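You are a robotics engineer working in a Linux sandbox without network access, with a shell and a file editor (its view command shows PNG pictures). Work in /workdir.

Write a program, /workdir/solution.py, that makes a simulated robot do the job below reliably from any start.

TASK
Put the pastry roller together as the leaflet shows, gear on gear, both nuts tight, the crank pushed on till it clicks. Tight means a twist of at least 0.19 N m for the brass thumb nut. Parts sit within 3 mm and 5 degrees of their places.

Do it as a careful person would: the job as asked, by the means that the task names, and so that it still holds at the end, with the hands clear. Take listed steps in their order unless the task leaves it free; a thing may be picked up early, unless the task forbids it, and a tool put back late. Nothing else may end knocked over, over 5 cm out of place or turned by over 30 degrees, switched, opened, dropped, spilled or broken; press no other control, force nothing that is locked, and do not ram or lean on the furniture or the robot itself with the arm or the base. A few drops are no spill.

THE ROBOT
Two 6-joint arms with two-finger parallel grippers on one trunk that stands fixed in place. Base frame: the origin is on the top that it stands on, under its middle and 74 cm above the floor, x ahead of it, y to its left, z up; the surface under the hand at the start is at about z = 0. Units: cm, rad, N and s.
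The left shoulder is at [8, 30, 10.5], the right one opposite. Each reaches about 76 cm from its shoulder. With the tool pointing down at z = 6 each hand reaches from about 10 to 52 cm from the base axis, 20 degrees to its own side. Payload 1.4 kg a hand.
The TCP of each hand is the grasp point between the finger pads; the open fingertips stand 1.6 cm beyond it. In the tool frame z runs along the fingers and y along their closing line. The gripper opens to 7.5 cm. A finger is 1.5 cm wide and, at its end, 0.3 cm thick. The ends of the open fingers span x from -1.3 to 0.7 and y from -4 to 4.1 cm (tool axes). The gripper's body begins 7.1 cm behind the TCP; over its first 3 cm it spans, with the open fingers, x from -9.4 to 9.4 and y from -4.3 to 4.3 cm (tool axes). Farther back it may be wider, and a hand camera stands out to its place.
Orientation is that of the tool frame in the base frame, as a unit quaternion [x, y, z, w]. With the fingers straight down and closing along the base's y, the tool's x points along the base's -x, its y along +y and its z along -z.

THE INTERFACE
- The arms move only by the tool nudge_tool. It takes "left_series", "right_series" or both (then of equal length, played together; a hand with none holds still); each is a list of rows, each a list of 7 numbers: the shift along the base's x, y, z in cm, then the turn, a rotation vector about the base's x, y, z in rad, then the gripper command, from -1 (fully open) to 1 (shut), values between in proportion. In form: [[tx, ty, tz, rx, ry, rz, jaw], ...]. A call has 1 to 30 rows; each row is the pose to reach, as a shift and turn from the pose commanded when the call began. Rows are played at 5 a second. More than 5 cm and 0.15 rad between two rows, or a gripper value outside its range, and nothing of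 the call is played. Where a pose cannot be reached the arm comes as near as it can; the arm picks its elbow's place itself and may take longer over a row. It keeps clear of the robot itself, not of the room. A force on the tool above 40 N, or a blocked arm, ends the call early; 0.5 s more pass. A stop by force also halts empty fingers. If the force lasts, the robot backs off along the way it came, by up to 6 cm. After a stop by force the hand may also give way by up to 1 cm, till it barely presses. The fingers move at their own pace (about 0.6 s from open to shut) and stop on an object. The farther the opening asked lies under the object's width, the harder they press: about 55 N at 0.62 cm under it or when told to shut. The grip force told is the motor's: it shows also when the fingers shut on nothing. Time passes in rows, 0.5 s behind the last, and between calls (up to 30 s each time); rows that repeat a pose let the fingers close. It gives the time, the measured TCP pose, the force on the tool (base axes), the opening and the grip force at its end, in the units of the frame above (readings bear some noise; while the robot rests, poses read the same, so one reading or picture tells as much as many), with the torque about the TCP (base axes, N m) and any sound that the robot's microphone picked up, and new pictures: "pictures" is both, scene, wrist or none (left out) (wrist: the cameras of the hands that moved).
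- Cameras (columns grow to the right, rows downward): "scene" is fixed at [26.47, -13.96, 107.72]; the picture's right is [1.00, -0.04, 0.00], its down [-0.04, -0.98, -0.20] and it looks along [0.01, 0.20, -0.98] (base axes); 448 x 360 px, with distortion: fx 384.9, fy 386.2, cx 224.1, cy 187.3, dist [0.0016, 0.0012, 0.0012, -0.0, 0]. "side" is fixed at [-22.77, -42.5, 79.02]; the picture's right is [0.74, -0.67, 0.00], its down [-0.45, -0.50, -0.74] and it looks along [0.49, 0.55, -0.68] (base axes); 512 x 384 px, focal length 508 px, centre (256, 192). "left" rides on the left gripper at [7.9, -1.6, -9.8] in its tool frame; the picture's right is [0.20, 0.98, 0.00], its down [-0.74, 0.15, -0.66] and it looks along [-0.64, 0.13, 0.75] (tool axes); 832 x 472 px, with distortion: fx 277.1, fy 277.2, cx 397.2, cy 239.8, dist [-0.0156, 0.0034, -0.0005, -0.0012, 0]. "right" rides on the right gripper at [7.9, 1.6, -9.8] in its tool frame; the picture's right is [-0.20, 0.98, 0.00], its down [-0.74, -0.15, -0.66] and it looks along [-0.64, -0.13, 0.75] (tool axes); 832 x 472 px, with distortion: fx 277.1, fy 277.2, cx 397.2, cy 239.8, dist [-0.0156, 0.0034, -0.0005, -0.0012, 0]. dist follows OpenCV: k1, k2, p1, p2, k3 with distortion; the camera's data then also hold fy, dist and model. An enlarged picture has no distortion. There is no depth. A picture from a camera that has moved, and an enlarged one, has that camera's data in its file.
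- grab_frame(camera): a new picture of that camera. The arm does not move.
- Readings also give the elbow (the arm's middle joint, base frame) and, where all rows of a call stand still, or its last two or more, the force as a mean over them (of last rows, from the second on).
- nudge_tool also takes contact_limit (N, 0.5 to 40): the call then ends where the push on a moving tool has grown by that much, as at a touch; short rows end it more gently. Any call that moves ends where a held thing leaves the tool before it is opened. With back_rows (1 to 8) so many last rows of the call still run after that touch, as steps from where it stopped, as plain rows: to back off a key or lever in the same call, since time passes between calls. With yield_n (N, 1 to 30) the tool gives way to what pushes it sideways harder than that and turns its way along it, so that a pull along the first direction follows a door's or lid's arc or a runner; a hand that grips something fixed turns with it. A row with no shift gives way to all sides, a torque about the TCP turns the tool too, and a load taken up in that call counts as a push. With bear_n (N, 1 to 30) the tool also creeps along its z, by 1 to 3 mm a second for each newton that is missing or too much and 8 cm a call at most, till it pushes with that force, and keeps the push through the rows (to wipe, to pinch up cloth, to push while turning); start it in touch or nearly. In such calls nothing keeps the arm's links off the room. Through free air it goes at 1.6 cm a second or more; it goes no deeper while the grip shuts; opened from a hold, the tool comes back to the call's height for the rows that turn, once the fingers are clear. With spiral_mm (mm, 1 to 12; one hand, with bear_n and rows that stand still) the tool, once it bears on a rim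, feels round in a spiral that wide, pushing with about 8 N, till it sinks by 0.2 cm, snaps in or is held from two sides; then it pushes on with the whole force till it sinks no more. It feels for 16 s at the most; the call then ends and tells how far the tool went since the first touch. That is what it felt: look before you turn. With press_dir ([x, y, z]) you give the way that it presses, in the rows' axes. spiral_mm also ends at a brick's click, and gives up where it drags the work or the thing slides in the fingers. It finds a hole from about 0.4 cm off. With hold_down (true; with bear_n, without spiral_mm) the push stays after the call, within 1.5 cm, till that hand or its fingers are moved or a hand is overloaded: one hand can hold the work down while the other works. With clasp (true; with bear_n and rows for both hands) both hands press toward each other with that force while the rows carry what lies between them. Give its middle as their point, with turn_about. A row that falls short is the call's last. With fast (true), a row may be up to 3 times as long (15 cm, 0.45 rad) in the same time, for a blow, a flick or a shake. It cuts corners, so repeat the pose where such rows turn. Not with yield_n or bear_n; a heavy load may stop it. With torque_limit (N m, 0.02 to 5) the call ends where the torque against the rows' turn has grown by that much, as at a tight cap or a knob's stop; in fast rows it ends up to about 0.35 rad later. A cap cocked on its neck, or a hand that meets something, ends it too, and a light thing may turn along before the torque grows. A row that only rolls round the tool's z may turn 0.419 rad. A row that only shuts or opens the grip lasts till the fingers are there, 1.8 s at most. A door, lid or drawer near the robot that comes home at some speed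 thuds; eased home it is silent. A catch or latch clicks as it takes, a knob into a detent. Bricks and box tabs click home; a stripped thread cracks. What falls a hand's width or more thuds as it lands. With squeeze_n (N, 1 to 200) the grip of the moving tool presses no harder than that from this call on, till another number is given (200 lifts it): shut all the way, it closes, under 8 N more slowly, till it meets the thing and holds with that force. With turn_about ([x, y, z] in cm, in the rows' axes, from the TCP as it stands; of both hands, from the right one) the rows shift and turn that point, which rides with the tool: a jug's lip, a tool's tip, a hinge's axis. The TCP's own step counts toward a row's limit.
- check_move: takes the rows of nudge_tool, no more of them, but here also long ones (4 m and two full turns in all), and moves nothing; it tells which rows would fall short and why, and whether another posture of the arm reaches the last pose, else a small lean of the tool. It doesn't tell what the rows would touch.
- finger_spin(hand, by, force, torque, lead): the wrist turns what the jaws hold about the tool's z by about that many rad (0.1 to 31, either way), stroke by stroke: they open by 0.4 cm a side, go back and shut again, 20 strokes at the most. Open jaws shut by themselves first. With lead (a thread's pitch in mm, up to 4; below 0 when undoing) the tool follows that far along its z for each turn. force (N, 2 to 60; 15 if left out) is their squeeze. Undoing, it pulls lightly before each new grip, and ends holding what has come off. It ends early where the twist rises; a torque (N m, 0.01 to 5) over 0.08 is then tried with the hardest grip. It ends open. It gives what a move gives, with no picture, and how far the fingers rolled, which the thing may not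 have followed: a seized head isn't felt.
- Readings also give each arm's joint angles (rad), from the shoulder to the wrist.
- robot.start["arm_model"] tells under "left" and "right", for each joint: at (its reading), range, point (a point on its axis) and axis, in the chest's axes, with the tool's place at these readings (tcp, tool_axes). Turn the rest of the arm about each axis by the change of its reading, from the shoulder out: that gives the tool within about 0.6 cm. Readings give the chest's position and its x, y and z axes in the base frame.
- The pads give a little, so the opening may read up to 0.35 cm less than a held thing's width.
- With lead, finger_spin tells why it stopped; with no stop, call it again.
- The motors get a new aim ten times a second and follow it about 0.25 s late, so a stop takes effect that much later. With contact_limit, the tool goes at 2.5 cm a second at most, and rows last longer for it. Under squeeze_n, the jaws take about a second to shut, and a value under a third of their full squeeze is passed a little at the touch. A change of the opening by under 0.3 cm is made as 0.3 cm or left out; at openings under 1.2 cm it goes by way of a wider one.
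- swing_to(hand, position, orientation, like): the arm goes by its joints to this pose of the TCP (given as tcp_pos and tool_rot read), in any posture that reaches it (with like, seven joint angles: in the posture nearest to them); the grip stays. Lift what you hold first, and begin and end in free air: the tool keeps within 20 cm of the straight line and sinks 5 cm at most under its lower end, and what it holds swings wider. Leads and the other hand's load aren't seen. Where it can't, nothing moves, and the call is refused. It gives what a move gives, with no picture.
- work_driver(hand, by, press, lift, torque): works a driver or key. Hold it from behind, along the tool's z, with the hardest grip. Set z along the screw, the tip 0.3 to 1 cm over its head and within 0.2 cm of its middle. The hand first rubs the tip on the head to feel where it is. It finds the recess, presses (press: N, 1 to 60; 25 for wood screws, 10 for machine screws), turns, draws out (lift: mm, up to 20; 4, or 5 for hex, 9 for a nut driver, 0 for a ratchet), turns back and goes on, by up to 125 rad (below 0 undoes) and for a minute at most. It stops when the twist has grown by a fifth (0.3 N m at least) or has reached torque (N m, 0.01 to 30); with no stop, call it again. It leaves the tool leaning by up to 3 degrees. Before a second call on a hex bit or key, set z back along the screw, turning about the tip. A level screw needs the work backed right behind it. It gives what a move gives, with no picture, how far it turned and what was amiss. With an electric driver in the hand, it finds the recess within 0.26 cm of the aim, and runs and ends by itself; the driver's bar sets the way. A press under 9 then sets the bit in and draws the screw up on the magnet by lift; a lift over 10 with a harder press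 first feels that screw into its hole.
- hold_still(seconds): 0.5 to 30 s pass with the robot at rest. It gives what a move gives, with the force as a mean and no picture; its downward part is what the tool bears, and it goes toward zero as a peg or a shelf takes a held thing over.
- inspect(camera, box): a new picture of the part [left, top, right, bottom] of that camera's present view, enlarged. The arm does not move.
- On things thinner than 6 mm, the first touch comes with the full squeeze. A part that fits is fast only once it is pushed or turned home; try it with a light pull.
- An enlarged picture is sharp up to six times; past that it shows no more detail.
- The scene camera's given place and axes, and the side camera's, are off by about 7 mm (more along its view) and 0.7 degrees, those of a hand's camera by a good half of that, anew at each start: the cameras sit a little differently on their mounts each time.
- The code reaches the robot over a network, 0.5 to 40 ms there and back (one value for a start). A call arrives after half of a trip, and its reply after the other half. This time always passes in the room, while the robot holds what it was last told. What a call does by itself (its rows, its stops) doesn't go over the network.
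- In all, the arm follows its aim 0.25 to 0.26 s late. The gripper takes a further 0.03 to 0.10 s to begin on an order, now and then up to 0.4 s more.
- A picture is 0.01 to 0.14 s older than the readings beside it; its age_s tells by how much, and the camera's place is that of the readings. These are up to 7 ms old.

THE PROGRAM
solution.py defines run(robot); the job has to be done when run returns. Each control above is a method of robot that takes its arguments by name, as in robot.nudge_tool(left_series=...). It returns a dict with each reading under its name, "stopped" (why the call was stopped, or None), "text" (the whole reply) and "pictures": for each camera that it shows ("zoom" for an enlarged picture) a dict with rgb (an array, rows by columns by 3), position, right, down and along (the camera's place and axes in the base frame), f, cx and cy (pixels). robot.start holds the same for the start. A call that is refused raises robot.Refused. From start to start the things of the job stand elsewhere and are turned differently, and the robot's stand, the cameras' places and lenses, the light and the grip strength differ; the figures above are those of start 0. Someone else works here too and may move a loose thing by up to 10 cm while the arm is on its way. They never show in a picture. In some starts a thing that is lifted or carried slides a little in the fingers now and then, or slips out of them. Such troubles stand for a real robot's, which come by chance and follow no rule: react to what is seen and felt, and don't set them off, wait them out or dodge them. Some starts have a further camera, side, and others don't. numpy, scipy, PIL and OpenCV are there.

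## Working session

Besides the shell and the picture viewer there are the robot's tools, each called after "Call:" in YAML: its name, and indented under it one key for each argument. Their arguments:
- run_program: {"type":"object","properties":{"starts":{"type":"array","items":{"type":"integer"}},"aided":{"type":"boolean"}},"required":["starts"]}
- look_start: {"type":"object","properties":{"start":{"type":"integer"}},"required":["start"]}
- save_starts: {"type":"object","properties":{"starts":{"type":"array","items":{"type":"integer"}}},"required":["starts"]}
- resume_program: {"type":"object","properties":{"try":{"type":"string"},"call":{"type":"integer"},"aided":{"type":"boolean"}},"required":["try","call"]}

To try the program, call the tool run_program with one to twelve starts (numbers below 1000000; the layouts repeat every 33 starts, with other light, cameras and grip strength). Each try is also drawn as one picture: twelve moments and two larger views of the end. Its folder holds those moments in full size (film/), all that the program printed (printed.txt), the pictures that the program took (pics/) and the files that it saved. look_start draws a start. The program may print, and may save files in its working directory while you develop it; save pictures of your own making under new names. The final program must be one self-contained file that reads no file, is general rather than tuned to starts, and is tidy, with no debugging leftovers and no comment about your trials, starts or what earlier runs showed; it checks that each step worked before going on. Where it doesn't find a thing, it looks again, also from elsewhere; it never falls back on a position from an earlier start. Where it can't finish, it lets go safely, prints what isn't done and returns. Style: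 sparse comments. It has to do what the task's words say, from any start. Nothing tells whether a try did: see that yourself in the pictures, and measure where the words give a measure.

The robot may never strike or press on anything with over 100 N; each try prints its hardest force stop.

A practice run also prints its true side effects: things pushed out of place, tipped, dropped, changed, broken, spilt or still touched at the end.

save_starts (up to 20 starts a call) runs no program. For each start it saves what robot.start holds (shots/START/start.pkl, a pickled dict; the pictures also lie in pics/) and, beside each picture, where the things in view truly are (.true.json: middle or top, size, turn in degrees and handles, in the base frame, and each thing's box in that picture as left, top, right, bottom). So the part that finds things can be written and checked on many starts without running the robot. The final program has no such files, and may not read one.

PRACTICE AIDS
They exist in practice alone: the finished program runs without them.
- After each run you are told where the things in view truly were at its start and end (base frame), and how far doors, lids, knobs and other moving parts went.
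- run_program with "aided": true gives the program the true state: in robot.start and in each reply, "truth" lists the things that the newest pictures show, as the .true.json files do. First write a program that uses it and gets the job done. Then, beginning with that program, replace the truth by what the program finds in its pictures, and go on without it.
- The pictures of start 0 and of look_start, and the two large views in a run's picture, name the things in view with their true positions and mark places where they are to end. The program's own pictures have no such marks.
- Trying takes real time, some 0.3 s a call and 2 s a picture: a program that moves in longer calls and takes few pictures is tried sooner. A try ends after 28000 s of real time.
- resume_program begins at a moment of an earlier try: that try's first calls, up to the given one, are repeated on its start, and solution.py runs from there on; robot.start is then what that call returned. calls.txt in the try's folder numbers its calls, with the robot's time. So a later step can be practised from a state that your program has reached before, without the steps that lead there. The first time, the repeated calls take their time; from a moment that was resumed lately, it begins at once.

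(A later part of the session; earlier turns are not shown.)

```bash
cd /workdir && cat src/1_geometry.py src/2_model.py src/3_shapes.py
```

```text
"""Assembles the pastry roller. Units: cm, rad, N. Poses are 4x4 matrices."""
import functools
import heapq
import itertools

import cv2
import numpy as np
from scipy.optimize import least_squares
from scipy.sparse.csgraph import dijkstra
from scipy.spatial import ConvexHull
from scipy.spatial.transform import Rotation

X, Y, Z = AXES = np.eye(3)
DEG = np.pi / 180


class Failed(Exception):
    """A step did not work."""


# ---------------------------------------------------------------- geometry

def rot(vector):
    vector = np.array(vector, float)
    return Rotation.from_rotvec(vector.reshape(-1, 3)).as_matrix().reshape(vector.shape + (3,))


def rotvec(R):
    return Rotation.from_matrix(R).as_rotvec()


def pose(R=AXES, p=(0, 0, 0)):
    R, p = np.asarray(R), np.asarray(p)
    T = np.zeros(np.broadcast_shapes(R.shape[:-2], p.shape[:-1]) + (4, 4))
    T[..., :3, :3], T[..., :3, 3], T[..., 3, 3] = R, p, 1
    return T


def shift(*p):
    return pose(AXES, p[0] if len(p) == 1 else p)


def turn(axis, angle):
    return pose(rot(np.multiply.outer(angle, axis)))


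def flat(x, y, yaw, z=0.0):
    return pose(rot(np.multiply.outer(yaw, Z)), np.stack(np.broadcast_arrays(x, y, z), -1))


def inv(T):
    return np.linalg.inv(T)


def apply(T, points):
    return points @ np.swapaxes(T[..., :3, :3], -1, -2) + T[..., None, :3, 3]


def twist(T):
    return np.concatenate([T[..., :3, 3], rotvec(T[..., :3, :3])], -1)


def untwist(d):
    return pose(rot(d[..., 3:]), d[..., :3])


def heading(T):
    return np.arctan2(T[..., 1, 0], T[..., 0, 0])


def wrap(angle):
    return (angle + np.pi) % (2 * np.pi) - np.pi


def norm(v):
    return np.linalg.norm(v, axis=-1)


def unit(v):
    return v / (norm(v)[..., None] + 1e-12)


def between(A, B, share):
    """Poses on the straight way from A to B."""
    share = np.asarray(share, float)[..., None]
    R = rot(share * rotvec(B[:3, :3] @ A[:3, :3].T)) @ A[:3, :3]
    return pose(R, A[:3, 3] + share * (B[:3, 3] - A[:3, 3]))


def shortest_way(nodes, free):
    """The shortest way from node 0 to node 1 whose legs are all free, or None."""
    lengths, free = norm(nodes[:, None] - nodes) ** 1.2 + 0.3, functools.cache(free)
    for _ in range(300):
        onward, way = dijkstra(lengths, indices=1, return_predecessors=True)[1], [0]
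        if onward[0] < 0:
            break
        while way[-1] != 1:
            way.append(onward[way[-1]])
        blocked = next((leg for leg in sorted(zip(way, way[1:]), key=min) if not free(*sorted(leg))), None)
        if blocked is None:
            return nodes[way]
        lengths[blocked] = lengths[blocked[::-1]] = np.inf
    return None


# -------------------------------------------------------------- kinematics

JOINT_AXES = np.array([Z, Y, Y, Y, Z, X])
LINKS = np.array([[0, 0, 0], [2, 0, 10.5], [0, 0, 26.4], [24.5, 0, 6], [7.4, 0, 0], [0, 0, 0]])
FLANGE = pose(np.array([-Z, Y, X]).T, (16.63, 0, -4.4))
LOW = np.array([-2.5, -1.536, -1.536, -1.536, -1.536, -2.059])
HIGH = np.array([2.5, 2.059, 1.483, 1.536, 1.536, 2.059])
STIFFNESS = np.array([8000, 8000, 8000, 1000, 1000, 1000.0])
FRICTION_LAG = np.array([4, 7, 9, 7, 7.5, 8]) * 1e-3
FLEX = np.array([0, 0.8, 1, 5, 14, 7]) * 1e-5
ERROR_SIZES = np.r_[[0.05] * 6, 0.15, 0.15, 0.3, 0.015, 0.015, 0.001, [0.4] * 3, [0.008] * 3]


def chain(stand, q):
    """The poses of the six joints and of the tool."""
    T, poses = stand, []
    for i in range(6):
        T = T @ pose(rot(q[..., i, None] * JOINT_AXES[i]), LINKS[i])
        poses.append(T)
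    return np.stack(poses + [T @ FLANGE], -3)


def forward(stand, q):
    return chain(stand, q)[..., 6, :, :]


def inverse(stand, T):
    """Joint angles for a tool pose; out of reach gives angles beyond the limits."""
    F = inv(stand) @ T @ inv(FLANGE)
    w = F[..., :3, 3]
    yaw = np.arctan2(w[..., 1], w[..., 0])
    M = rot(-yaw[..., None] * Z) @ F[..., :3, :3]
    pitch = np.arctan2(-M[..., 2, 0], M[..., 0, 0])
    pitch = wrap(pitch - 1) + 1
    r = norm(w[..., :2]) - LINKS[1, 0] - LINKS[4, 0] * np.cos(pitch)
    z = w[..., 2] - LINKS[1, 2] + LINKS[4, 0] * np.sin(pitch)
    upper, fore = norm(LINKS[2]), norm(LINKS[3])
    bend = np.arccos(np.clip((r * r + z * z - upper ** 2 - fore ** 2) / (2 * upper * fore), -1, 1))
    shoulder = np.arctan2(r, z) - np.arctan2(fore * np.sin(bend), upper + fore * np.cos(bend))
    elbow = np.where(bend > 0, bend - np.arctan2(LINKS[3, 0], LINKS[3, 2]), -3)
    return np.stack([yaw, shoulder, elbow, pitch - shoulder - elbow, np.arcsin(np.clip(M[..., 1, 0], -1, 1)),
                     np.arctan2(-M[..., 1, 2], M[..., 1, 1])], -1)


def jacobian(links, point):
    axes = np.einsum('...jab,jb->...ja', links[..., :6, :3, :3], JOINT_AXES)
    arms = point[..., None, :] - links[..., :6, :3, 3]
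    return np.swapaxes(np.concatenate([np.cross(axes, arms), axes], -1), -1, -2)


def gravity_torque(links):
    torque = 0
    for link, point, weight in ((1, LINKS[2], 12), (2, LINKS[3], 10), (6, (-3.5, 0, -11), 10)):
        centre = apply(links[..., link, :, :], np.array([point]))[..., 0, :]
        torque = torque - weight * jacobian(links, centre)[..., 2, :] * (np.arange(6) <= link)
    return torque


def leeway(q):
    """How far the joints are from their nearest limit."""
    return np.minimum(q - LOW, HIGH - q).min(-1)


# ------------------------------------------------------------------ shapes

DIRECTIONS = unit(np.array([p for p in itertools.product(np.linspace(-1, 1, 6), repeat=3) if np.abs(p).max() == 1]))


class Model:
    """A union of convex solids with sampled edges and surface, for seeing and for keeping clear."""

    def __init__(self, spacing, colour=None, halo=0.05, contour=False):
        self.spacing, self.colour, self.halo, self.contour = spacing, colour, halo, contour
        self.solids, self.corners, self.edges, self.skin, self.colours = [], [], [], [], []

    def _line(self, a, b, n1, n2, radius=0.0):
        n = int(norm(b - a) / self.spacing + 1.37)
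        points = a + (np.arange(n)[:, None] + 0.5) / n * (b - a)
        self.edges.append(np.hstack([points, np.tile(np.r_[unit(b - a), n1, n2, radius], (n, 1))]))

    def _solid(self, corners, colour):
        hull = ConvexHull(corners)
        planes = hull.equations[np.unique(hull.equations.round(4) + 0.0, axis=0, return_index=True)[1]]
        self.solids.append(planes)
        self.corners.append(corners)
        triangles = corners[hull.simplices]
        area = norm(np.cross(triangles[:, 1] - triangles[:, 0], triangles[:, 2] - triangles[:, 0])) / 2
        random = np.random.default_rng(len(self.solids))
        picks = random.choice(len(area), int(area.sum() / (2.5 * self.spacing) ** 2) + 4, p=area / area.sum())
        points = np.einsum('nk,nkd->nd', random.dirichlet(np.ones(3), len(picks)), triangles[picks])
        self.skin.append(np.hstack([points, hull.equations[picks, :3]]))
        self.colours += [colour or self.colour or ''] * len(picks)
        return planes

    def convex(self, corners, colour=None):
        corners = np.array(corners, float)
        planes = self._solid(corners, colour)
        on = np.abs(corners @ planes[:, :3].T + planes[:, 3]) < 1e-5
        for i, j in itertools.combinations(range(len(planes)), 2):
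            ends = corners[on[:, i] & on[:, j]]
            if len(ends) > 1 and planes[i, :3] @ planes[j, :3] < 0.97:
                self._line(ends[0], ends[-1], planes[i, :3], planes[j, :3])
        return self

    def box(self, xs, ys, zs, colour=None):
        return self.convex(list(itertools.product(xs, ys, zs)), colour)

    def ring(self, centre, normal, radius, hole=True):
        n = int(2 * np.pi * radius / self.spacing + 10.37)
        out = spokes(normal, n)
        normal = np.tile(normal, (n, 1))
        self.edges.append(np.c_[centre + radius * out, np.cross(normal, out), normal,
                                normal if hole else out, np.zeros(n)])
        return self

    def rod(self, a, b, radius, colour=None):
        a, b = np.array(a, float), np.array(b, float)
        axis = unit(b - a)
        self._solid(np.vstack([end + radius * spokes(axis, 16) for end in (a, b)]), colour)
        for end, side in ((a, -1), (b, 1)):
            self.ring(end, side * axis, radius, hole=False)
            self._line(a, b, 0 * axis, 0 * axis, side * radius)
        return self

    def done(self, bevel=0.0):
        self.planes, self.bevel = np.vstack(self.solids), bevel
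        self.firsts = np.cumsum([0] + [len(s) for s in self.solids[:-1]])
        edges, skin = np.vstack(self.edges), np.vstack(self.skin)
        point, n1, n2 = edges[:, :3], edges[:, 6:9], edges[:, 9:12]
        keep = np.ones(len(edges), bool)
        for a, b in ((n1, n2), (n2, n1)):
            beyond = unit(b - a * np.sum(a * b, 1, keepdims=True))
            keep &= self.distance(point + 0.03 * beyond - 0.002 * a) > 0
            keep &= self.distance(point + 0.03 * a) > 0
        sharp = np.sum(n1 * n2, 1) < 0.999
        edges[sharp, :3] -= bevel * (n1 + n2)[sharp]
        self.edges = edges[keep | ~sharp | (edges[:, 12] != 0)]
        outside = self.distance(skin[:, :3] + 0.02 * skin[:, 3:]) > 0
        self.skin, self.colours = skin[outside], np.array(self.colours)[outside]
        points = np.vstack([self.edges[self.edges[:, 12] == 0, :3], self.skin[:, :3]])
        self.low, self.high = points.min(0), points.max(0)
        self.centre, self.radius = (self.low + self.high) / 2, norm(self.high - self.low) / 2
        self.points = points[np.unique(np.round(points / max(0.5, self.spacing)), axis=0, return_index=True)[1]]
        return self

    def exposed(self):
        """From each of the DIRECTIONS, which edge points and which skin points the model itself leaves in sight."""
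        eyes = self.centre + (10 + 2 * self.radius) * DIRECTIONS
        return (np.array([~self.hides(eye, outline(self.edges, eye)[0], -0.03 - self.bevel) for eye in eyes]),
                np.array([~self.hides(eye, self.skin[:, :3], -0.03) for eye in eyes]))

    def distance(self, points):
        heights = points @ self.planes[:, :3].T + self.planes[:, 3]
        return np.maximum.reduceat(heights, self.firsts, -1).min(-1)

    def hides(self, eye, points, grow):
        """Whether the line of sight to each point passes through the model."""
        start = self.planes[:, :3] @ eye + self.planes[:, 3] - grow
        rate = (points - eye) @ self.planes[:, :3].T + 1e-9
        crossing = -start / rate
        enter = np.maximum.reduceat(np.where(rate < 0, crossing, 0), self.firsts, -1)
        leave = np.minimum.reduceat(np.where(rate > 0, crossing, 1), self.firsts, -1)
        return (np.maximum(enter, 0) < np.minimum(leave, 1)).any(-1)


def spokes(axis, n):
    first = unit(np.cross(axis, AXES[np.argmin(np.abs(axis))]))
    return rot(np.outer(np.arange(n) * 2 * np.pi / n, axis)) @ first


def outline(edges, eyes, contour=False):
    """Edge points as seen from each eye, and whether they face it."""
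    point, tangent, radius = edges[:, :3], edges[:, 3:6], edges[:, 12:]
    view = eyes[..., None, :] - point
    across = view - tangent * np.sum(view * tangent, -1, keepdims=True)
    away = norm(across)[..., None] + 1e-6
    lean = np.clip(radius / away, -1, 1)
    point = point + radius / away * (lean * across + np.sqrt(1 - lean ** 2) * np.cross(tangent, across))
    one, other = np.sum(view * edges[:, 6:9], -1) > 0, np.sum(view * edges[:, 9:12], -1) > 0
    return point, (one ^ other if contour else one | other) | (radius[:, 0] != 0)


def depth_into(model, points, most):
    """For each set of points, the least distance to a model, up to most."""
    near = np.all((points > model.low - most) & (points < model.high + most), -1)
    distances = np.full(near.shape, float(most))
    if near.any():
        distances[near] = np.minimum(model.distance(points[near]), most)
    return distances.min(-1)


def clearance(movers, obstacles, most=2.0, floor=True):
    """For each pose of the movers (model, poses), the gap to the obstacles (model, pose) and the table."""
    gaps = np.full(len(movers[0][1]), float(most))
    for model, poses in movers:
        centres = apply(poses, model.centre[None])[:, 0]
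        if floor:
            gaps = np.minimum(gaps, (model.points @ poses[:, 2, :3].T + poses[:, 2, 3]).min(0))
        for other, T in obstacles:
            near = (other.distance(apply(inv(T), centres)) < model.radius + most) & (gaps > -0.3)
            if near.any():
                M = inv(T) @ poses[near]
                gaps[near] = np.minimum.reduce([gaps[near], depth_into(other, apply(M, model.points), most),
                                                depth_into(model, apply(inv(M), other.points), most)])
    return gaps


# The frame's own axes: x toward the crank, y away from the feed table.
CHEEK, SLOT, POST_TOP, STUD_TOP, STUD = 8.5, 2.0, 12.9, 15.35, 4.5
FEET, TRAY_FLOOR = 0.3, 0.4


def frame_model():
    m = Model(0.3, 'green').box((-10.5, 10.5), (-7, 7), (0, 1.2))
    for side in (-1, 1):
        x = side * CHEEK
        m.box((x - 0.8, x + 0.8), (-1.4, 5.4), (1, 5.9))
        m.rod((x, -0.5, 12.5), (x, -0.5, 14.2), 0.29, 'steel').rod((x, STUD, 12.5), (x, STUD, 15.3), 0.28, 'steel')
        for k in (-1, 1):
            m.box((x - 0.8, x + 0.8), (SLOT + 1.3 * k, SLOT + 3.4 * k), (5.8, POST_TOP))
            m.box((5 * side + 0.26 * k, 5 * side + 0.63 * k), (-6.37, -1.63), (1, 2.23))
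            m.box((5 * side - 0.63, 5 * side + 0.63), (2 * k - 4, 2.37 * k - 4), (1, 2.23))
    return m


def block_model(colour, height, notch):
    m = Model(0.12, colour)
    for xs, y in (((-1.35, -0.86), 1.7), ((-0.87, 0.87), 1.26), ((0.86, 1.35), 1.7)):
        m.box(xs, (-y, y), (0, height - notch))
        for k in (-1, 1) if notch else ():
            m.box(xs, (0.56 * k, y * k), (height - notch - 0.01, height))
    return m.done(0.02)


def roller_model(end):
    m = Model(0.25, 'steel').rod((-6.85, 0, 0), (6.85, 0, 0), 1.8).rod((-7.05, 0, 0), (7.05, 0, 0), 1.6)
    return m.rod((-11.02, 0, 0), (end, 0, 0), 0.49).rod((-11, 0, 0), (-10.2, 0, 0), 1.85, 'black').done()


def crank_model():
    m = Model(0.12, 'green').rod((0, 0, 0), (2.35, 0, 0), 1.1).box((1.77, 2.27), (0, 4.95), (-0.62, 0.62))
    m.rod((2.82, 4.41, 0), (6.63, 4.41, 0), 1.1, 'wood').rod((2.43, 4.41, 0), (7.04, 4.41, 0), 0.7, 'wood')
    return m.ring(0 * X, -X, 0.68).done()


def tray_model(length, width):
    m = Model(0.8, 'steel').box((-length, length), (-width, width), (0, TRAY_FLOOR))
    for k in (-1, 1):
        m.box((k * length, k * (length - 0.6)), (-width, width), (0.1, 1.2))
        m.box((-length, length), (k * width, k * (width - 0.6)), (0.1, 1.2))
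    return m.done()


@functools.cache
def fingers_model(opening):
    """Both fingers in the tool's frame."""
    m = Model(0.3, 'black', halo=0.12, contour=True)
    cuts = ((1.6, (-0.73, 0.5), (0, 0.27)), (-1.09, (-3.05, 0.5), (0.065, 0.76)),
            (-4, (-4.9, 0.52), (0.135, 1.95)), (-7.1, (-9.4, 0.6), (0.2, 3.1)))
    for side in (-1, 1):
        faces = [[(x, side * (opening / 2 + y), z) for x in xs for y in ys] for z, xs, ys in cuts]
        for near, far in zip(faces, faces[1:]):
            m.convex(near + far)
    m.done()
    m.edges = m.edges[m.edges[:, 2] > -3.8]
    return m


def camera_model(mount):
    m = Model(0.8).rod((-3, 0, -12), mount[:3, 3] - 1.2 * mount[:3, 2], 0.6)
    return m.convex(apply(mount, np.array(list(itertools.product((-1.4, 1.4), (-1.4, 1.4), (-2.7, 0)))))).done()


PALM = Model(0.8, halo=0.4).box((-9.4, 1), (-4.3, 4.3), (-8.8, -7.1)).box((-9.2, -6), (-2, 2), (-11.2, -8))
PALM.rod((-4.4, 0, -8), (-4.4, 0, -20), 3.3).box((-9.4, 1), (-4.3, 4.3), (-7.2, -6.25)).done()
FRAME = frame_model().done(0.04)
FRAME_AND_AXLE = frame_model().rod((9.9, SLOT, 7.07), (12.3, SLOT, 7.07), 0.49, 'steel').done(0.04)
BEARING = block_model('brass', 1.8, 1.12)
SPACER = block_model('black', 3.8, 1.1)
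PRESSURE = block_model('red', 1.44, 0)
CAP = Model(0.12, 'green').box((-0.9, 0.9), (-3.5, 3.5), (0, 1.1))
CAP.ring(2.5 * Y + 1.1 * Z, Z, 0.37).ring(-2.5 * Y + 1.1 * Z, Z, 0.37).done(0.01)
NUT = Model(0.1, 'brass').rod((0, 0, 0.5), (0, 0, 1.6), 1.275).rod((0, 0, 0), (0, 0, 0.6), 0.7)
NUT.ring(1.6 * Z, Z, 0.33).done()
LONG_ROLLER, SHORT_ROLLER = roller_model(12.4), roller_model(10.0)
AXLE_END = Model(0.1).rod((10.4, 0, 0), (12.4, 0, 0), 0.49).done()
FEED_TABLE = Model(0.2).box((-6, 6), (-2.1, 2.1), (6.5, 7.5), 'steel')
FEED_TABLE.box((-5.2, -4.8), (-1.93, 1.93), (0, 6.6)).box((4.8, 5.2), (-1.93, 1.93), (0, 6.6)).done(0.01)
CRANK = crank_model()
ARM_LINKS = {0: Model(1.5).rod((0, 0, 0), (0, 0, 14), 5).done(),
             1: Model(1.5).rod((0, 0, 0), (0, 0, 29), 4.2).done(),
             2: Model(1.5).rod((1, 0, 6), (26.5, 0, 6), 3.8).rod((0, 0, -2), (3, 0, 8), 5).done(),
             3: Model(1.2).rod((7.4, 0, -3.4), (7.4, 0, 6.5), 3.3).rod((0, 0, 0), (7.4, 0, 3), 3.6).done()}
TRUNK = Model(1.5).rod((0.5, 0, 0), (0.5, 0, 6), 4.8).rod((0.5, 0, 6), (-20, 0, 60), 2.5)
TRUNK.box((2.3, 9.7), (20, 40), (0, 2)).box((2.3, 9.7), (-40, -20), (0, 2)).done()
FAR_SIDE = Model(3).convex([(x, y, z) for x, z in ((50, 0), (70, 0), (68, 28)) for y in (-70, 70)]).done()
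UNSEEN = Model(3).box((17, 70), (-70, 70), (0, 16)).box((47, 70), (-70, 70), (0, 26)).done()


def turns(axis, degrees):
    return turn(axis, np.array(degrees) * DEG)


def grips(yaws, spot, leans=range(-30, 31, 10)):
    """Tool poses from above. spot: where the fingertips pinch, toward the camera and up."""
    return np.array([turn(Z, yaw * DEG) @ shift(-spot[0], 0, spot[1]) @ turn(Y, np.pi + lean * DEG) @ shift(0, 0, -1)
                     for yaw in yaws for lean in leans])


def pinches(point, axis, width, shallow=0.0):
    """Tool poses all round a closing axis through a point, each with the width between the fingers."""
    angles = np.add.outer(range(0, 360, 90), (-38, -20, 0, 20, 38)).ravel()
    first = pose(np.array([np.cross(axis, spokes(axis, 1)[0]), axis, spokes(axis, 1)[0]]).T, point)
    tools = first @ turns(Y, angles) @ turns(Z, (0, 180))[:, None] @ shift(0, 0, -1 - shallow)
    return [(tool, width) for tool in np.vstack(tools)]


def resting(model, poses):
    """The poses, each raised or lowered till the model stands on z = 0."""
    return shift(-apply(poses, np.vstack(model.corners))[..., 2].min(-1)[..., None] * Z) @ poses


class Kind:
    """A sort of thing. anchor: a point of a telling colour; period: of its turn about z; rests: how it lies."""

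    def __init__(self, name, model, colour, anchor, step, period, rests=(0,)):
        self.name, self.model, self.colour, self.anchor, self.step = name, model, colour, anchor, step
        self.period, self.rests, self.falls = period, resting(model, turns(X, rests)), []

    def handled(self, width, grips, twins, weight=0.3):
        """width: between the fingers; twins: turns that leave it as good in its seat."""
        self.width, self.grips, self.twins, self.weight = width, grips, twins, weight
        return self

    def tipping(self, about_x, about_y, *pinches):
        """How else it can lie after a fall, and how it can be taken then."""
        self.falls = [resting(self.model, turn(axis, angle * DEG))
                      for axis, angles in ((X, about_x), (Y, about_y)) for angle in angles]
        self.pinches, self.spans = map(np.array, zip(*itertools.chain(*pinches)))
        return self

    def apart(self, A, B):
        """About how far the surface moves from one pose to the other, symmetry aside."""
        M = inv(A) @ B
        swing = abs((heading(M) + self.period / 2) % self.period - self.period / 2) if self.period else 0
        return norm(apply(M, self.model.centre[None])[0] - self.model.centre) + self.model.radius * (
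            swing + norm(M[:3, 2] - Z))


class Thing:
    def __init__(self, kind, T, score=0.0):
        self.kind, self.model, self.pose, self.score = kind, kind.model, T, score
        self.seat, self.lost = None, False

    @property
    def centre(self):
        return apply(self.pose, self.model.centre[None])[0]

    @property
    def points(self):
        return apply(self.pose, self.model.points)

    @property
    def tipped(self):
        return len(self.kind.falls) > 0 and self.pose[2, 2] < 0.9

    def covers(self, spots, margin=0.3):
        """Whether spots lie within its footprint."""
        sides = ConvexHull(self.points[:, :2]).equations
        return (spots[..., :2] @ sides[:, :2].T + sides[:, 2]).max(-1) < margin


def block_kind(name, model, colour, anchor, spot, middle, shallow):
    return Kind(name, model, colour, anchor, 0.4, np.pi).handled(2.7, grips((90, 270), spot), HALF_TURNS).tipping(
        (90, 180), (90,), pinches(middle * Z, X, 2.7, shallow), pinches(middle * Z, Y, 3.4, shallow))


def roller_kind(name, model):
    holds = np.vstack([grips((0, 180), (ahead, -0.4), range(-20, 21, 10)) for ahead in (0, 2.8)])
    return Kind(name, model, 'black', (-10.6, 0, 0.8), 0.5, 2 * np.pi).handled(
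        3.6, holds, turns(X, range(-30, 31, 10)), 3)


HALF_TURNS = turns(Z, (0, 180))
KINDS = {kind.name: kind for kind in (
    Kind('frame', FRAME, 'green', (0, 0, 1.2), 1.2, 2 * np.pi),
    Kind('narrow tray', tray_model(15, 11), 'steel', (0, 0, 0.4), 1.5, np.pi),
    Kind('wide tray', tray_model(15, 14), 'steel', (0, 0, 0.4), 1.5, np.pi),
    block_kind('bearing', BEARING, 'brass', (0, 0.9, 1.4), (0.75, 1.1), 0.9, 0.3),
    block_kind('spacer', SPACER, 'black', (0, 0, 2.5), (0.3, 2.3), 1.6, 0),
    block_kind('pressure block', PRESSURE, 'red', (0, 0, 1.1), (0.2, 1.25), 0.72, 0.5),
    roller_kind('long roller', LONG_ROLLER),
    roller_kind('short roller', SHORT_ROLLER),
    Kind('feed table', FEED_TABLE, 'steel', (0, 0, 7.3), 0.8, np.pi)
    .handled(4.2, np.vstack([grips((0, 180), (ahead, 6.3)) for ahead in (0, 2.5)]), HALF_TURNS, 1)
    .tipping((91.5, 180), (), *[pinches((0, y, 7), Z, 1.0) for y in (-0.8, 0.8)],
             *[pinches((x, 0, 1.5), X, 0.4) for x in (-5, 5)]),
    Kind('cap', CAP, 'green', (0, 0, 0.9), 0.4, np.pi)
    .handled(1.8, grips((90, 270), (0.2, 0.95)), HALF_TURNS)
    .tipping((180,), (90,), pinches(0.55 * Z, Y, 7.0, 0.65), pinches(0.55 * Z, X, 1.8, 0.65)),
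    Kind('nut', NUT, 'brass', (0.7, 0, 1.3), 0.3, 0)
    .handled(2.56, grips(range(0, 360, 30), (0.1, 0.9), [-14]), turns(Z, range(0, 360, 15)))
    .tipping((40, 90, 180), (), *[pinches(1.05 * Z, axis, 2.56, 0.55) for axis in rot(np.outer((0, 1, 2), Z)) @ X]),
    Kind('crank', CRANK, 'green', (1.2, 0, 0.5), 0.4, 2 * np.pi, (0, 180))
    .handled(2.2, np.vstack(shift(4.7, 4.4, 0) @ turns(X, (0, 180))[:, None] @ grips((0, 180), (0, 0))),
             turns(X, range(0, 360, 15))))}


class Seat:
    """A part's place in the frame's axes. It enters depth cm out, and the fingers fit in as far as release cm out."""

    def __init__(self, name, place, depth, release=0.0, out=Z, landmark=FRAME):
        self.kind, self.pose, self.depth, self.release = KINDS[name], shift(place), depth, release
        self.out, self.landmark, self.wait = out, landmark, 3.4 if self.kind.width == 2.7 else 1.5


def pair(name, y, z, entry, release=0.0):
    return [Seat(name, (side * CHEEK, y, z), entry - z, release) for side in (-1, 1)]


SEATS = [Seat('feed table', (0, -4, 1.2), 1.03), *pair('bearing', SLOT, 5.9, POST_TOP, 1.8),
         Seat('long roller', (0, SLOT, 7.07), POST_TOP + 0.5 - 7.07), *pair('spacer', SLOT, 7.7, POST_TOP),
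         Seat('short roller', (0, SLOT, 10.9), POST_TOP + 0.5 - 10.9), *pair('pressure block', SLOT, 11.5, POST_TOP, 0.8),
         *pair('cap', SLOT, 12.94, STUD_TOP), *pair('nut', STUD, 14.04, STUD_TOP, 0.55),
         Seat('crank', (10.7, SLOT, 7.07), 1.6, out=X, landmark=FRAME_AND_AXLE)]
```

```bash
cd /workdir && cat src/4_vision.py
```

```text
# ------------------------------------------------------------------ vision

COLOURS = {
    'green': lambda r, g, b: (g - r - 0.12) / 0.12,
    'red': lambda r, g, b: (r - g - 0.3) / 0.15,
    'brass': lambda r, g, b: np.maximum((g - b - 0.26) / 0.15, np.minimum((g - 5.3) / 0.15, 0.7)),
    'wood': lambda r, g, b: (r - b - 0.22) / 0.12,
    'black': lambda r, g, b: (4.65 - np.maximum(r, g)) / 0.25,
    'steel': lambda r, g, b: np.minimum((0.24 - np.abs(r - b)) / 0.1, (0.22 - np.abs(r - g)) / 0.1),
}


class Picture:
    """An undistorted picture with its camera. hand and blockers: (model, pose) pairs that hide things."""

    def __init__(self, data, camera=None, hand=(), white=(1, 1, 1)):
        self.rgb = (data['rgb'] * (np.mean(white) / np.array(white))).astype(np.float32)
        self.f = np.array([data['f'], data.get('fy', data['f'])])
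        self.c = np.array([data['cx'], data['cy']])
        if data.get('dist') is not None:
            K = np.array([[self.f[0], 0, self.c[0] - 0.5], [0, self.f[1], self.c[1] - 0.5], Z])
            maps = cv2.initUndistortRectifyMap(K, np.array(data['dist'], float), None, K,
                                               self.rgb.shape[1::-1], cv2.CV_32FC1)
            self.rgb = cv2.remap(self.rgb, *maps, cv2.INTER_CUBIC, borderMode=cv2.BORDER_REPLICATE).clip(0)
        if camera is None:
            u, _, v = np.linalg.svd(np.array([data['right'], data['down'], data['along']]).T)
            camera = pose(u @ v, data['position'])
        self.camera, self.hand, self.blockers, self.explained = camera, list(hand), [], []
        self.size = np.array(self.rgb.shape[1::-1])
        self.cache = {}

    def project(self, points):
        """Pixels of points given in the camera's frame."""
        return self.f * points[..., :2] / np.maximum(points[..., 2:], 1) + self.c

    def inside(self, pixels, border=3):
        return np.all((pixels > border) & (pixels < self.size - border), -1)

    def scale(self, point):
        """Pixels per cm at a point."""
        return self.f[0] / max(4, apply(inv(self.camera), point[None])[0, 2])

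    def layer(self, kind, level):
        """A map of the picture, shrunk by 2 ** level."""
        if (kind, level) not in self.cache:
            if kind == 'rgb':
                size = np.round(self.size / 2 ** level).astype(int)
                image = cv2.GaussianBlur(cv2.resize(self.rgb, size, interpolation=cv2.INTER_AREA), (0, 0), 0.7)
            elif kind == 'edges':
                image = np.log(self.layer('rgb', level) + 25)
                slope = cv2.Sobel(image, -1, 1, 0) / 4 + 1j * cv2.Sobel(image, -1, 0, 1) / 4
                doubled = np.sum(slope ** 2, -1)
                doubled /= np.abs(doubled) + 0.08 ** 2
                image = cv2.GaussianBlur(np.dstack([doubled.real, doubled.imag]).astype(np.float32), (0, 0), 0.9)
            elif kind == 'open':
                image = np.ones(self.layer('rgb', level).shape[:2], np.float32)
                for model, T in self.hand + self.explained:
                    for corners in model.corners[:1 if model is PALM else None]:
                        pixels = self.project(apply(inv(self.camera) @ T, corners)) / 2 ** level
                        cv2.fillConvexPoly(image, cv2.convexHull(pixels.astype(np.int32)), 0)
                image = cv2.erode(image, np.ones((5, 5) if self.explained else (3, 3)))
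            else:
                image = COLOURS[kind](*np.moveaxis(np.log(self.layer('rgb', level) + 10), -1, 0)).clip(0, 1)
            self.cache[kind, level] = image
        return self.cache[kind, level]

    def explain(self, things):
        """Keeps what the picture shows of these things from counting as a sign of others."""
        self.explained = [(thing.model, thing.pose) for thing in things]
        self.cache.pop(('open', 1), None)

    def sample(self, kind, level, pixels):
        image = self.layer(kind, level)
        at = (pixels * (np.array(image.shape[1::-1]) / self.size) - 0.5).astype(np.float32)
        values = cv2.remap(image, at.reshape(len(at), -1, 2), None, cv2.INTER_LINEAR,
                           borderMode=cv2.BORDER_REPLICATE)
        return values.reshape(pixels.shape[:-1] + image.shape[2:])

    def hidden(self, points):
        """Whether a blocker stands before points of the base frame."""
        hidden, eye = np.zeros(len(points), bool), self.camera[:3, 3]
        for model, T in self.hand + self.blockers:
            own = apply(inv(T), np.vstack([eye, points]))
            rays = own[1:] - own[0]
            along = np.clip(rays @ (model.centre - own[0]) / np.sum(rays ** 2, 1), 0, 1)
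            near = ~hidden & (norm(own[0] + along[:, None] * rays - model.centre) < model.radius + 0.2)
            if near.any():
                hidden[near] = model.hides(own[0], own[1:][near], model.halo)
        return hidden

    def visible(self, model, T):
        """The edge points of a model that can be seen, with their tangents, in its own frame."""
        eye = (inv(T) @ self.camera)[:3, 3]
        points, seen = outline(model.edges, eye, model.contour)
        local = apply(inv(self.camera) @ T, points)
        seen &= self.inside(self.project(local)) & (local[:, 2] > 2)
        seen[seen] = ~model.hides(eye, points[seen], -0.02 - model.bevel)
        seen[seen] = ~self.hidden(apply(T, points[seen]))
        return points[seen], model.edges[seen, 3:6]

    def normals(self, M, points, tangents):
        """Pixels and picture normals of edge points; M takes them to the camera's frame."""
        pixels = self.project(apply(M, points))
        along = unit(self.project(apply(M, points + 0.01 * tangents)) - pixels)
        return pixels, np.stack([-along[..., 1], along[..., 0]], -1)

    def nearest_edges(self, pixels, normals, reach):
        """How far along each normal the likeliest edge lies, in pixels, and how clear it is."""
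        level = int(np.clip(np.log2(reach / 3.5), 0, 4))
        step = 2.0 ** level
        offsets = np.arange(-np.ceil(reach / step) - 2, np.ceil(reach / step) + 2.1, 0.5) * step
        sideways = np.array([-1.5, 0, 1.5])[:, None] * step * (normals[:, None, ::-1] * [1, -1])
        profile = self.sample('rgb', level, (pixels[:, None] + offsets[:, None] * normals[:, None])[:, :, None]
                              + sideways[:, None]).mean(2)
        slope = norm(profile[:, 4:] - profile[:, :-4])
        contrast = (slope / (profile[:, 2:-2].mean(-1) + 25))[:, 1:-1]
        before, here, after, offsets = slope[:, :-2], slope[:, 1:-1], slope[:, 2:], offsets[3:-3]
        merit = ((here >= before) & (here > after)) * np.sqrt(contrast.clip(0, 0.5)) * np.exp(-(offsets / reach) ** 2)
        best = np.arange(len(pixels)), merit.argmax(1)
        fine = (before - after)[best] / np.minimum((before - 2 * here + after)[best], -1e-6)
        clear = np.clip((contrast[best] - 0.04) / 0.15, 0, 1) * (merit[best] > 0)
        return offsets[best[1]] + 0.25 * step * fine, clear


def edge_equations(picture, model, T, reach):
    """Linear equations for a step of the pose that brings its edges onto the picture's."""
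    points, tangents = picture.visible(model, T)
    if len(points) < 8:
        return None
    M = inv(picture.camera) @ T
    pixels, normals = picture.normals(M, points, tangents)
    local = apply(M, points)
    scale = picture.f[0] / np.median(local[:, 2])
    reach = max(2.0, reach * scale)
    misses, clear = picture.nearest_edges(pixels, normals, reach)
    pull = np.c_[normals, -np.sum(normals * local[:, :2], 1) / local[:, 2]] * picture.f[0] / local[:, 2:] @ M[:3, :3]
    noise = np.hypot(max(0.35, reach / 8), 0.008 * scale)
    return np.c_[pull, np.cross(points, pull)] / noise, misses / noise, clear * min(1, 40 / len(points))


def fit(pictures, model, T, spread, reach, prior=None):
    """Pulls a model onto the edges of pictures. spread is the covariance about the prior pose.

    Returns the pose, what the pictures told of it (an information matrix) and the share of edges found."""
    prior, belief = T if prior is None else prior, np.linalg.inv(spread)
    finest = 2 / max(p.scale(apply(T, model.centre[None])[0]) for p in pictures)
    told, found = np.zeros((6, 6)), 0.0
    for reach in np.geomspace(max(reach, finest), finest, 3 + int(2.2 * np.log2(max(1, reach / finest)))):
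        rows = [e for e in (edge_equations(p, model, T, reach) for p in pictures) if e]
        if not rows:
            return T, told * 0, 0.0
        J, misses, clear = map(np.concatenate, zip(*rows))
        off, step = twist(inv(prior) @ T), np.zeros(6)
        for width in (6, 4, 3, 2, 2, 2):
            weights = clear / (1 + ((misses - J @ step) / width) ** 2) ** 2
            told = J.T * weights @ J
            step = np.linalg.solve(told + belief, J.T * weights @ misses - belief @ off)
        T = T @ untwist(step)
        found = weights.sum() / sum(min(40, len(r[1])) for r in rows)
    return T, told, found


def spread_of(shifts, turns, centre=(0, 0, 0), axes=AXES):
    """Covariance of a pose from standard deviations along and about given axes through a centre."""
    A = np.kron(np.eye(2), axes)
    A[:3, 3:] = np.cross(centre, axes.T).T
    return A @ np.diag(np.r_[np.ones(3) * shifts, np.ones(3) * turns] ** 2) @ A.T


def weight_of(told, shifts, turns):
    """Scales a pose's error to units of its noise: that of the fit, and some more."""
    return np.linalg.cholesky(inv(inv(told + 0.1 * np.eye(6)) + spread_of(shifts, turns))).T


def thinned(array, most):
    return array[np.linspace(0, len(array) - 1, min(most, len(array))).astype(int)]


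def evidence(picture, model, poses, blur, samples=160):
    """For each pose: how well edges and colours agree, and the share of the model that is in view."""
    edges, open_edges = (thinned(a, samples) for a in (model.edges, model.exposed[0].T))
    skin, colours, open_skin = (thinned(a, samples // 2) for a in (model.skin, model.colours, model.exposed[1].T))
    seen = inv(picture.camera) @ poses
    centres = apply(seen, model.centre[None])[:, 0]
    near = picture.inside(picture.project(centres), -model.radius * picture.f[0] / norm(centres)[:, None])
    near, results = np.flatnonzero(near & (centres[:, 2] > 3)), np.zeros((3, len(poses)))
    if not len(near):
        return results
    level = int(np.clip(np.log2(blur * picture.f[0] / np.median(centres[near, 2])), 0, 4))
    for picks in np.array_split(near, len(near) // 2000 + 1):
        M = seen[picks]
        eyes = inv(M)[:, :3, 3]
        direction = ((eyes - model.centre) @ DIRECTIONS.T).argmax(1)
        points, facing = outline(edges, eyes, model.contour)
        facing &= open_edges.T[direction]
        pixels, n = picture.normals(M, points, edges[:, 3:6])
        weights = facing * picture.inside(pixels) * picture.sample('open', 1, pixels)
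        field = picture.sample('edges', level, pixels)
        agree = field[..., 0] * (n[..., 0] ** 2 - n[..., 1] ** 2) + field[..., 1] * 2 * n[..., 0] * n[..., 1]
        edge = np.sum(agree * weights, 1) / np.maximum(weights.sum(1), 0.6 * facing.sum(1) + 1)
        in_view = weights.sum(1) / (facing.sum(1) + 1e-6)
        pixels = picture.project(apply(M, skin[:, :3]))
        facing = open_skin.T[direction] & (colours != '')
        weights, shade = facing * picture.inside(pixels) * picture.sample('open', 1, pixels), 0
        for colour in set(colours) - {''}:
            shade = shade + np.sum((picture.sample(colour, level, pixels) * weights)[:, colours == colour], 1)
        results[:, picks] = edge, shade / np.maximum(weights.sum(1), 0.6 * facing.sum(1) + 1), in_view
    return results


def merit(pictures, model, poses, blur, samples=160):
    edge, shade, in_view = np.moveaxis([evidence(p, model, poses, blur, samples) for p in pictures], 1, 0)
    sharpness = np.array([1 / norm(poses[:, :3, 3] - p.camera[:3, 3]) for p in pictures])
    return np.average(edge + 0.4 * shade, 0, (in_view * sharpness) ** 2 + 1e-12)


def capture(pictures, model, T, spread, blur, tries=600):
    """Random search about a pose, narrowing on what looks best."""
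    random, mean, belief = np.random.default_rng(0), np.zeros(6), np.linalg.inv(spread)
    for share in (1, 0.8, 0.6, 0.45, 0.35):
        steps = mean + random.normal(size=(tries, 6)) @ np.linalg.cholesky(spread).T
        steps[0] = mean
        merits = merit(pictures, model, T @ untwist(steps), blur * share)
        best = steps[np.argsort(0.002 * np.sum(steps @ belief * steps, 1) - merits)[:tries // 25]]
        mean, spread = best[0], np.cov(best.T) * 0.7 + spread * 0.08
    return T @ untwist(mean)


def grid(xs, ys, step):
    return np.array(list(itertools.product(np.arange(*xs, step), np.arange(*ys, step))))


def beside(things, model, poses):
    """Those poses of a model that leave room for the things."""
    for thing in things:
        near = np.flatnonzero(norm(poses[:, :3, 3] - thing.centre) < thing.model.radius + 2 * model.radius)
        points = apply(inv(poses[near]), thinned(thing.points, 60))
        inside = np.all((points > model.low + 0.4) & (points < model.high - 0.4), -1)
        poses = np.delete(poses, near[inside.any(1)], 0)
    return poses


def search(pictures, kind, region, most, floor, taken=(), rests=None):
    """The likeliest distinct poses of a kind of thing in a region, best first. floor gives the height of spots."""
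    spots, poses = grid(*region, kind.step), []
    for thing in taken:
        spots = spots[~thing.covers(spots, 0)]
    spots = np.c_[spots, np.zeros(len(spots)) + floor(spots)]
    for rest in kind.rests if rests is None else rests:
        anchor = apply(rest, np.array([kind.anchor]))[0]
        shade, seen = 0, 0.2
        for picture in pictures:
            local = apply(inv(picture.camera), spots + anchor * Z)
            pixels = picture.project(local)[:, None]
            weight = (picture.inside(pixels) * picture.sample('open', 1, pixels))[:, 0] * (local[:, 2] > 3)
            shade, seen = shade + weight * picture.sample(kind.colour, 0, pixels)[:, 0], seen + weight
        picks = [i for i in np.argsort(-shade / seen)[:2000] if shade[i] > 0.15 * seen[i]]
        period = kind.period if abs(rest[2, 2]) > 0.9 else 2 * np.pi
        yaws = np.linspace(0, period, int(period * kind.model.radius / kind.step / 1.3) + 1, endpoint=False)
        poses += [shift(spots[picks]) @ turn(Z, yaw) @ shift(-anchor * [1, 1, 0]) @ rest for yaw in yaws if picks]
    poses, best = beside(taken, kind.model, np.vstack(poses)) if poses else [], []
    if not len(poses):
        return best
    for samples, blur, keep in ((60, 0.9, 1500), (160, 0.6, 300)):
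        poses = poses[np.argsort(-merit(pictures, kind.model, poses, blur * kind.step, samples))[:keep]]
    for T in poses:
        if len(best) < most and all(kind.apart(T, other) > 2.5 * kind.step for other in best):
            best.append(T)
    return best


def lying(T, shifts, yaw, height=0.25, tilt=0.7 * DEG):
    """The covariance of a thing that lies on a level top."""
    return spread_of((shifts, shifts, height), (tilt, tilt, yaw), axes=T[:3, :3].T)


def locate(pictures, kind, region, most, floor, taken=(), rests=None, blur=0.3, tilt=0.3 * DEG):
    """Things of a kind in a region, each with a score, best first."""
    things = []
    for picture in pictures:
        picture.explain([thing for thing in taken if thing.model.radius < 15])
    for start in search(pictures, kind, region, most, floor, taken, rests):
        spread = lying(start, kind.step, 1.5 * kind.step / kind.model.radius, 0.15, tilt)
        T = capture(pictures, kind.model, start, spread, 2 * blur, 200)
        T, _, found = fit(pictures, kind.model, T, spread, blur)
        score = found + merit(pictures, kind.model, T[None], blur, 300)[0]
        if len(beside(taken, kind.model, T[None])):
            things.append(Thing(kind, T, score - 0.3 * max(0, abs(T[2, 3] - start[2, 3]) - 0.5)))
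    return sorted(things, key=lambda thing: -thing.score)


def around(points, margin):
    return np.c_[points.min(0) - margin, points.max(0) + margin][:2]
```

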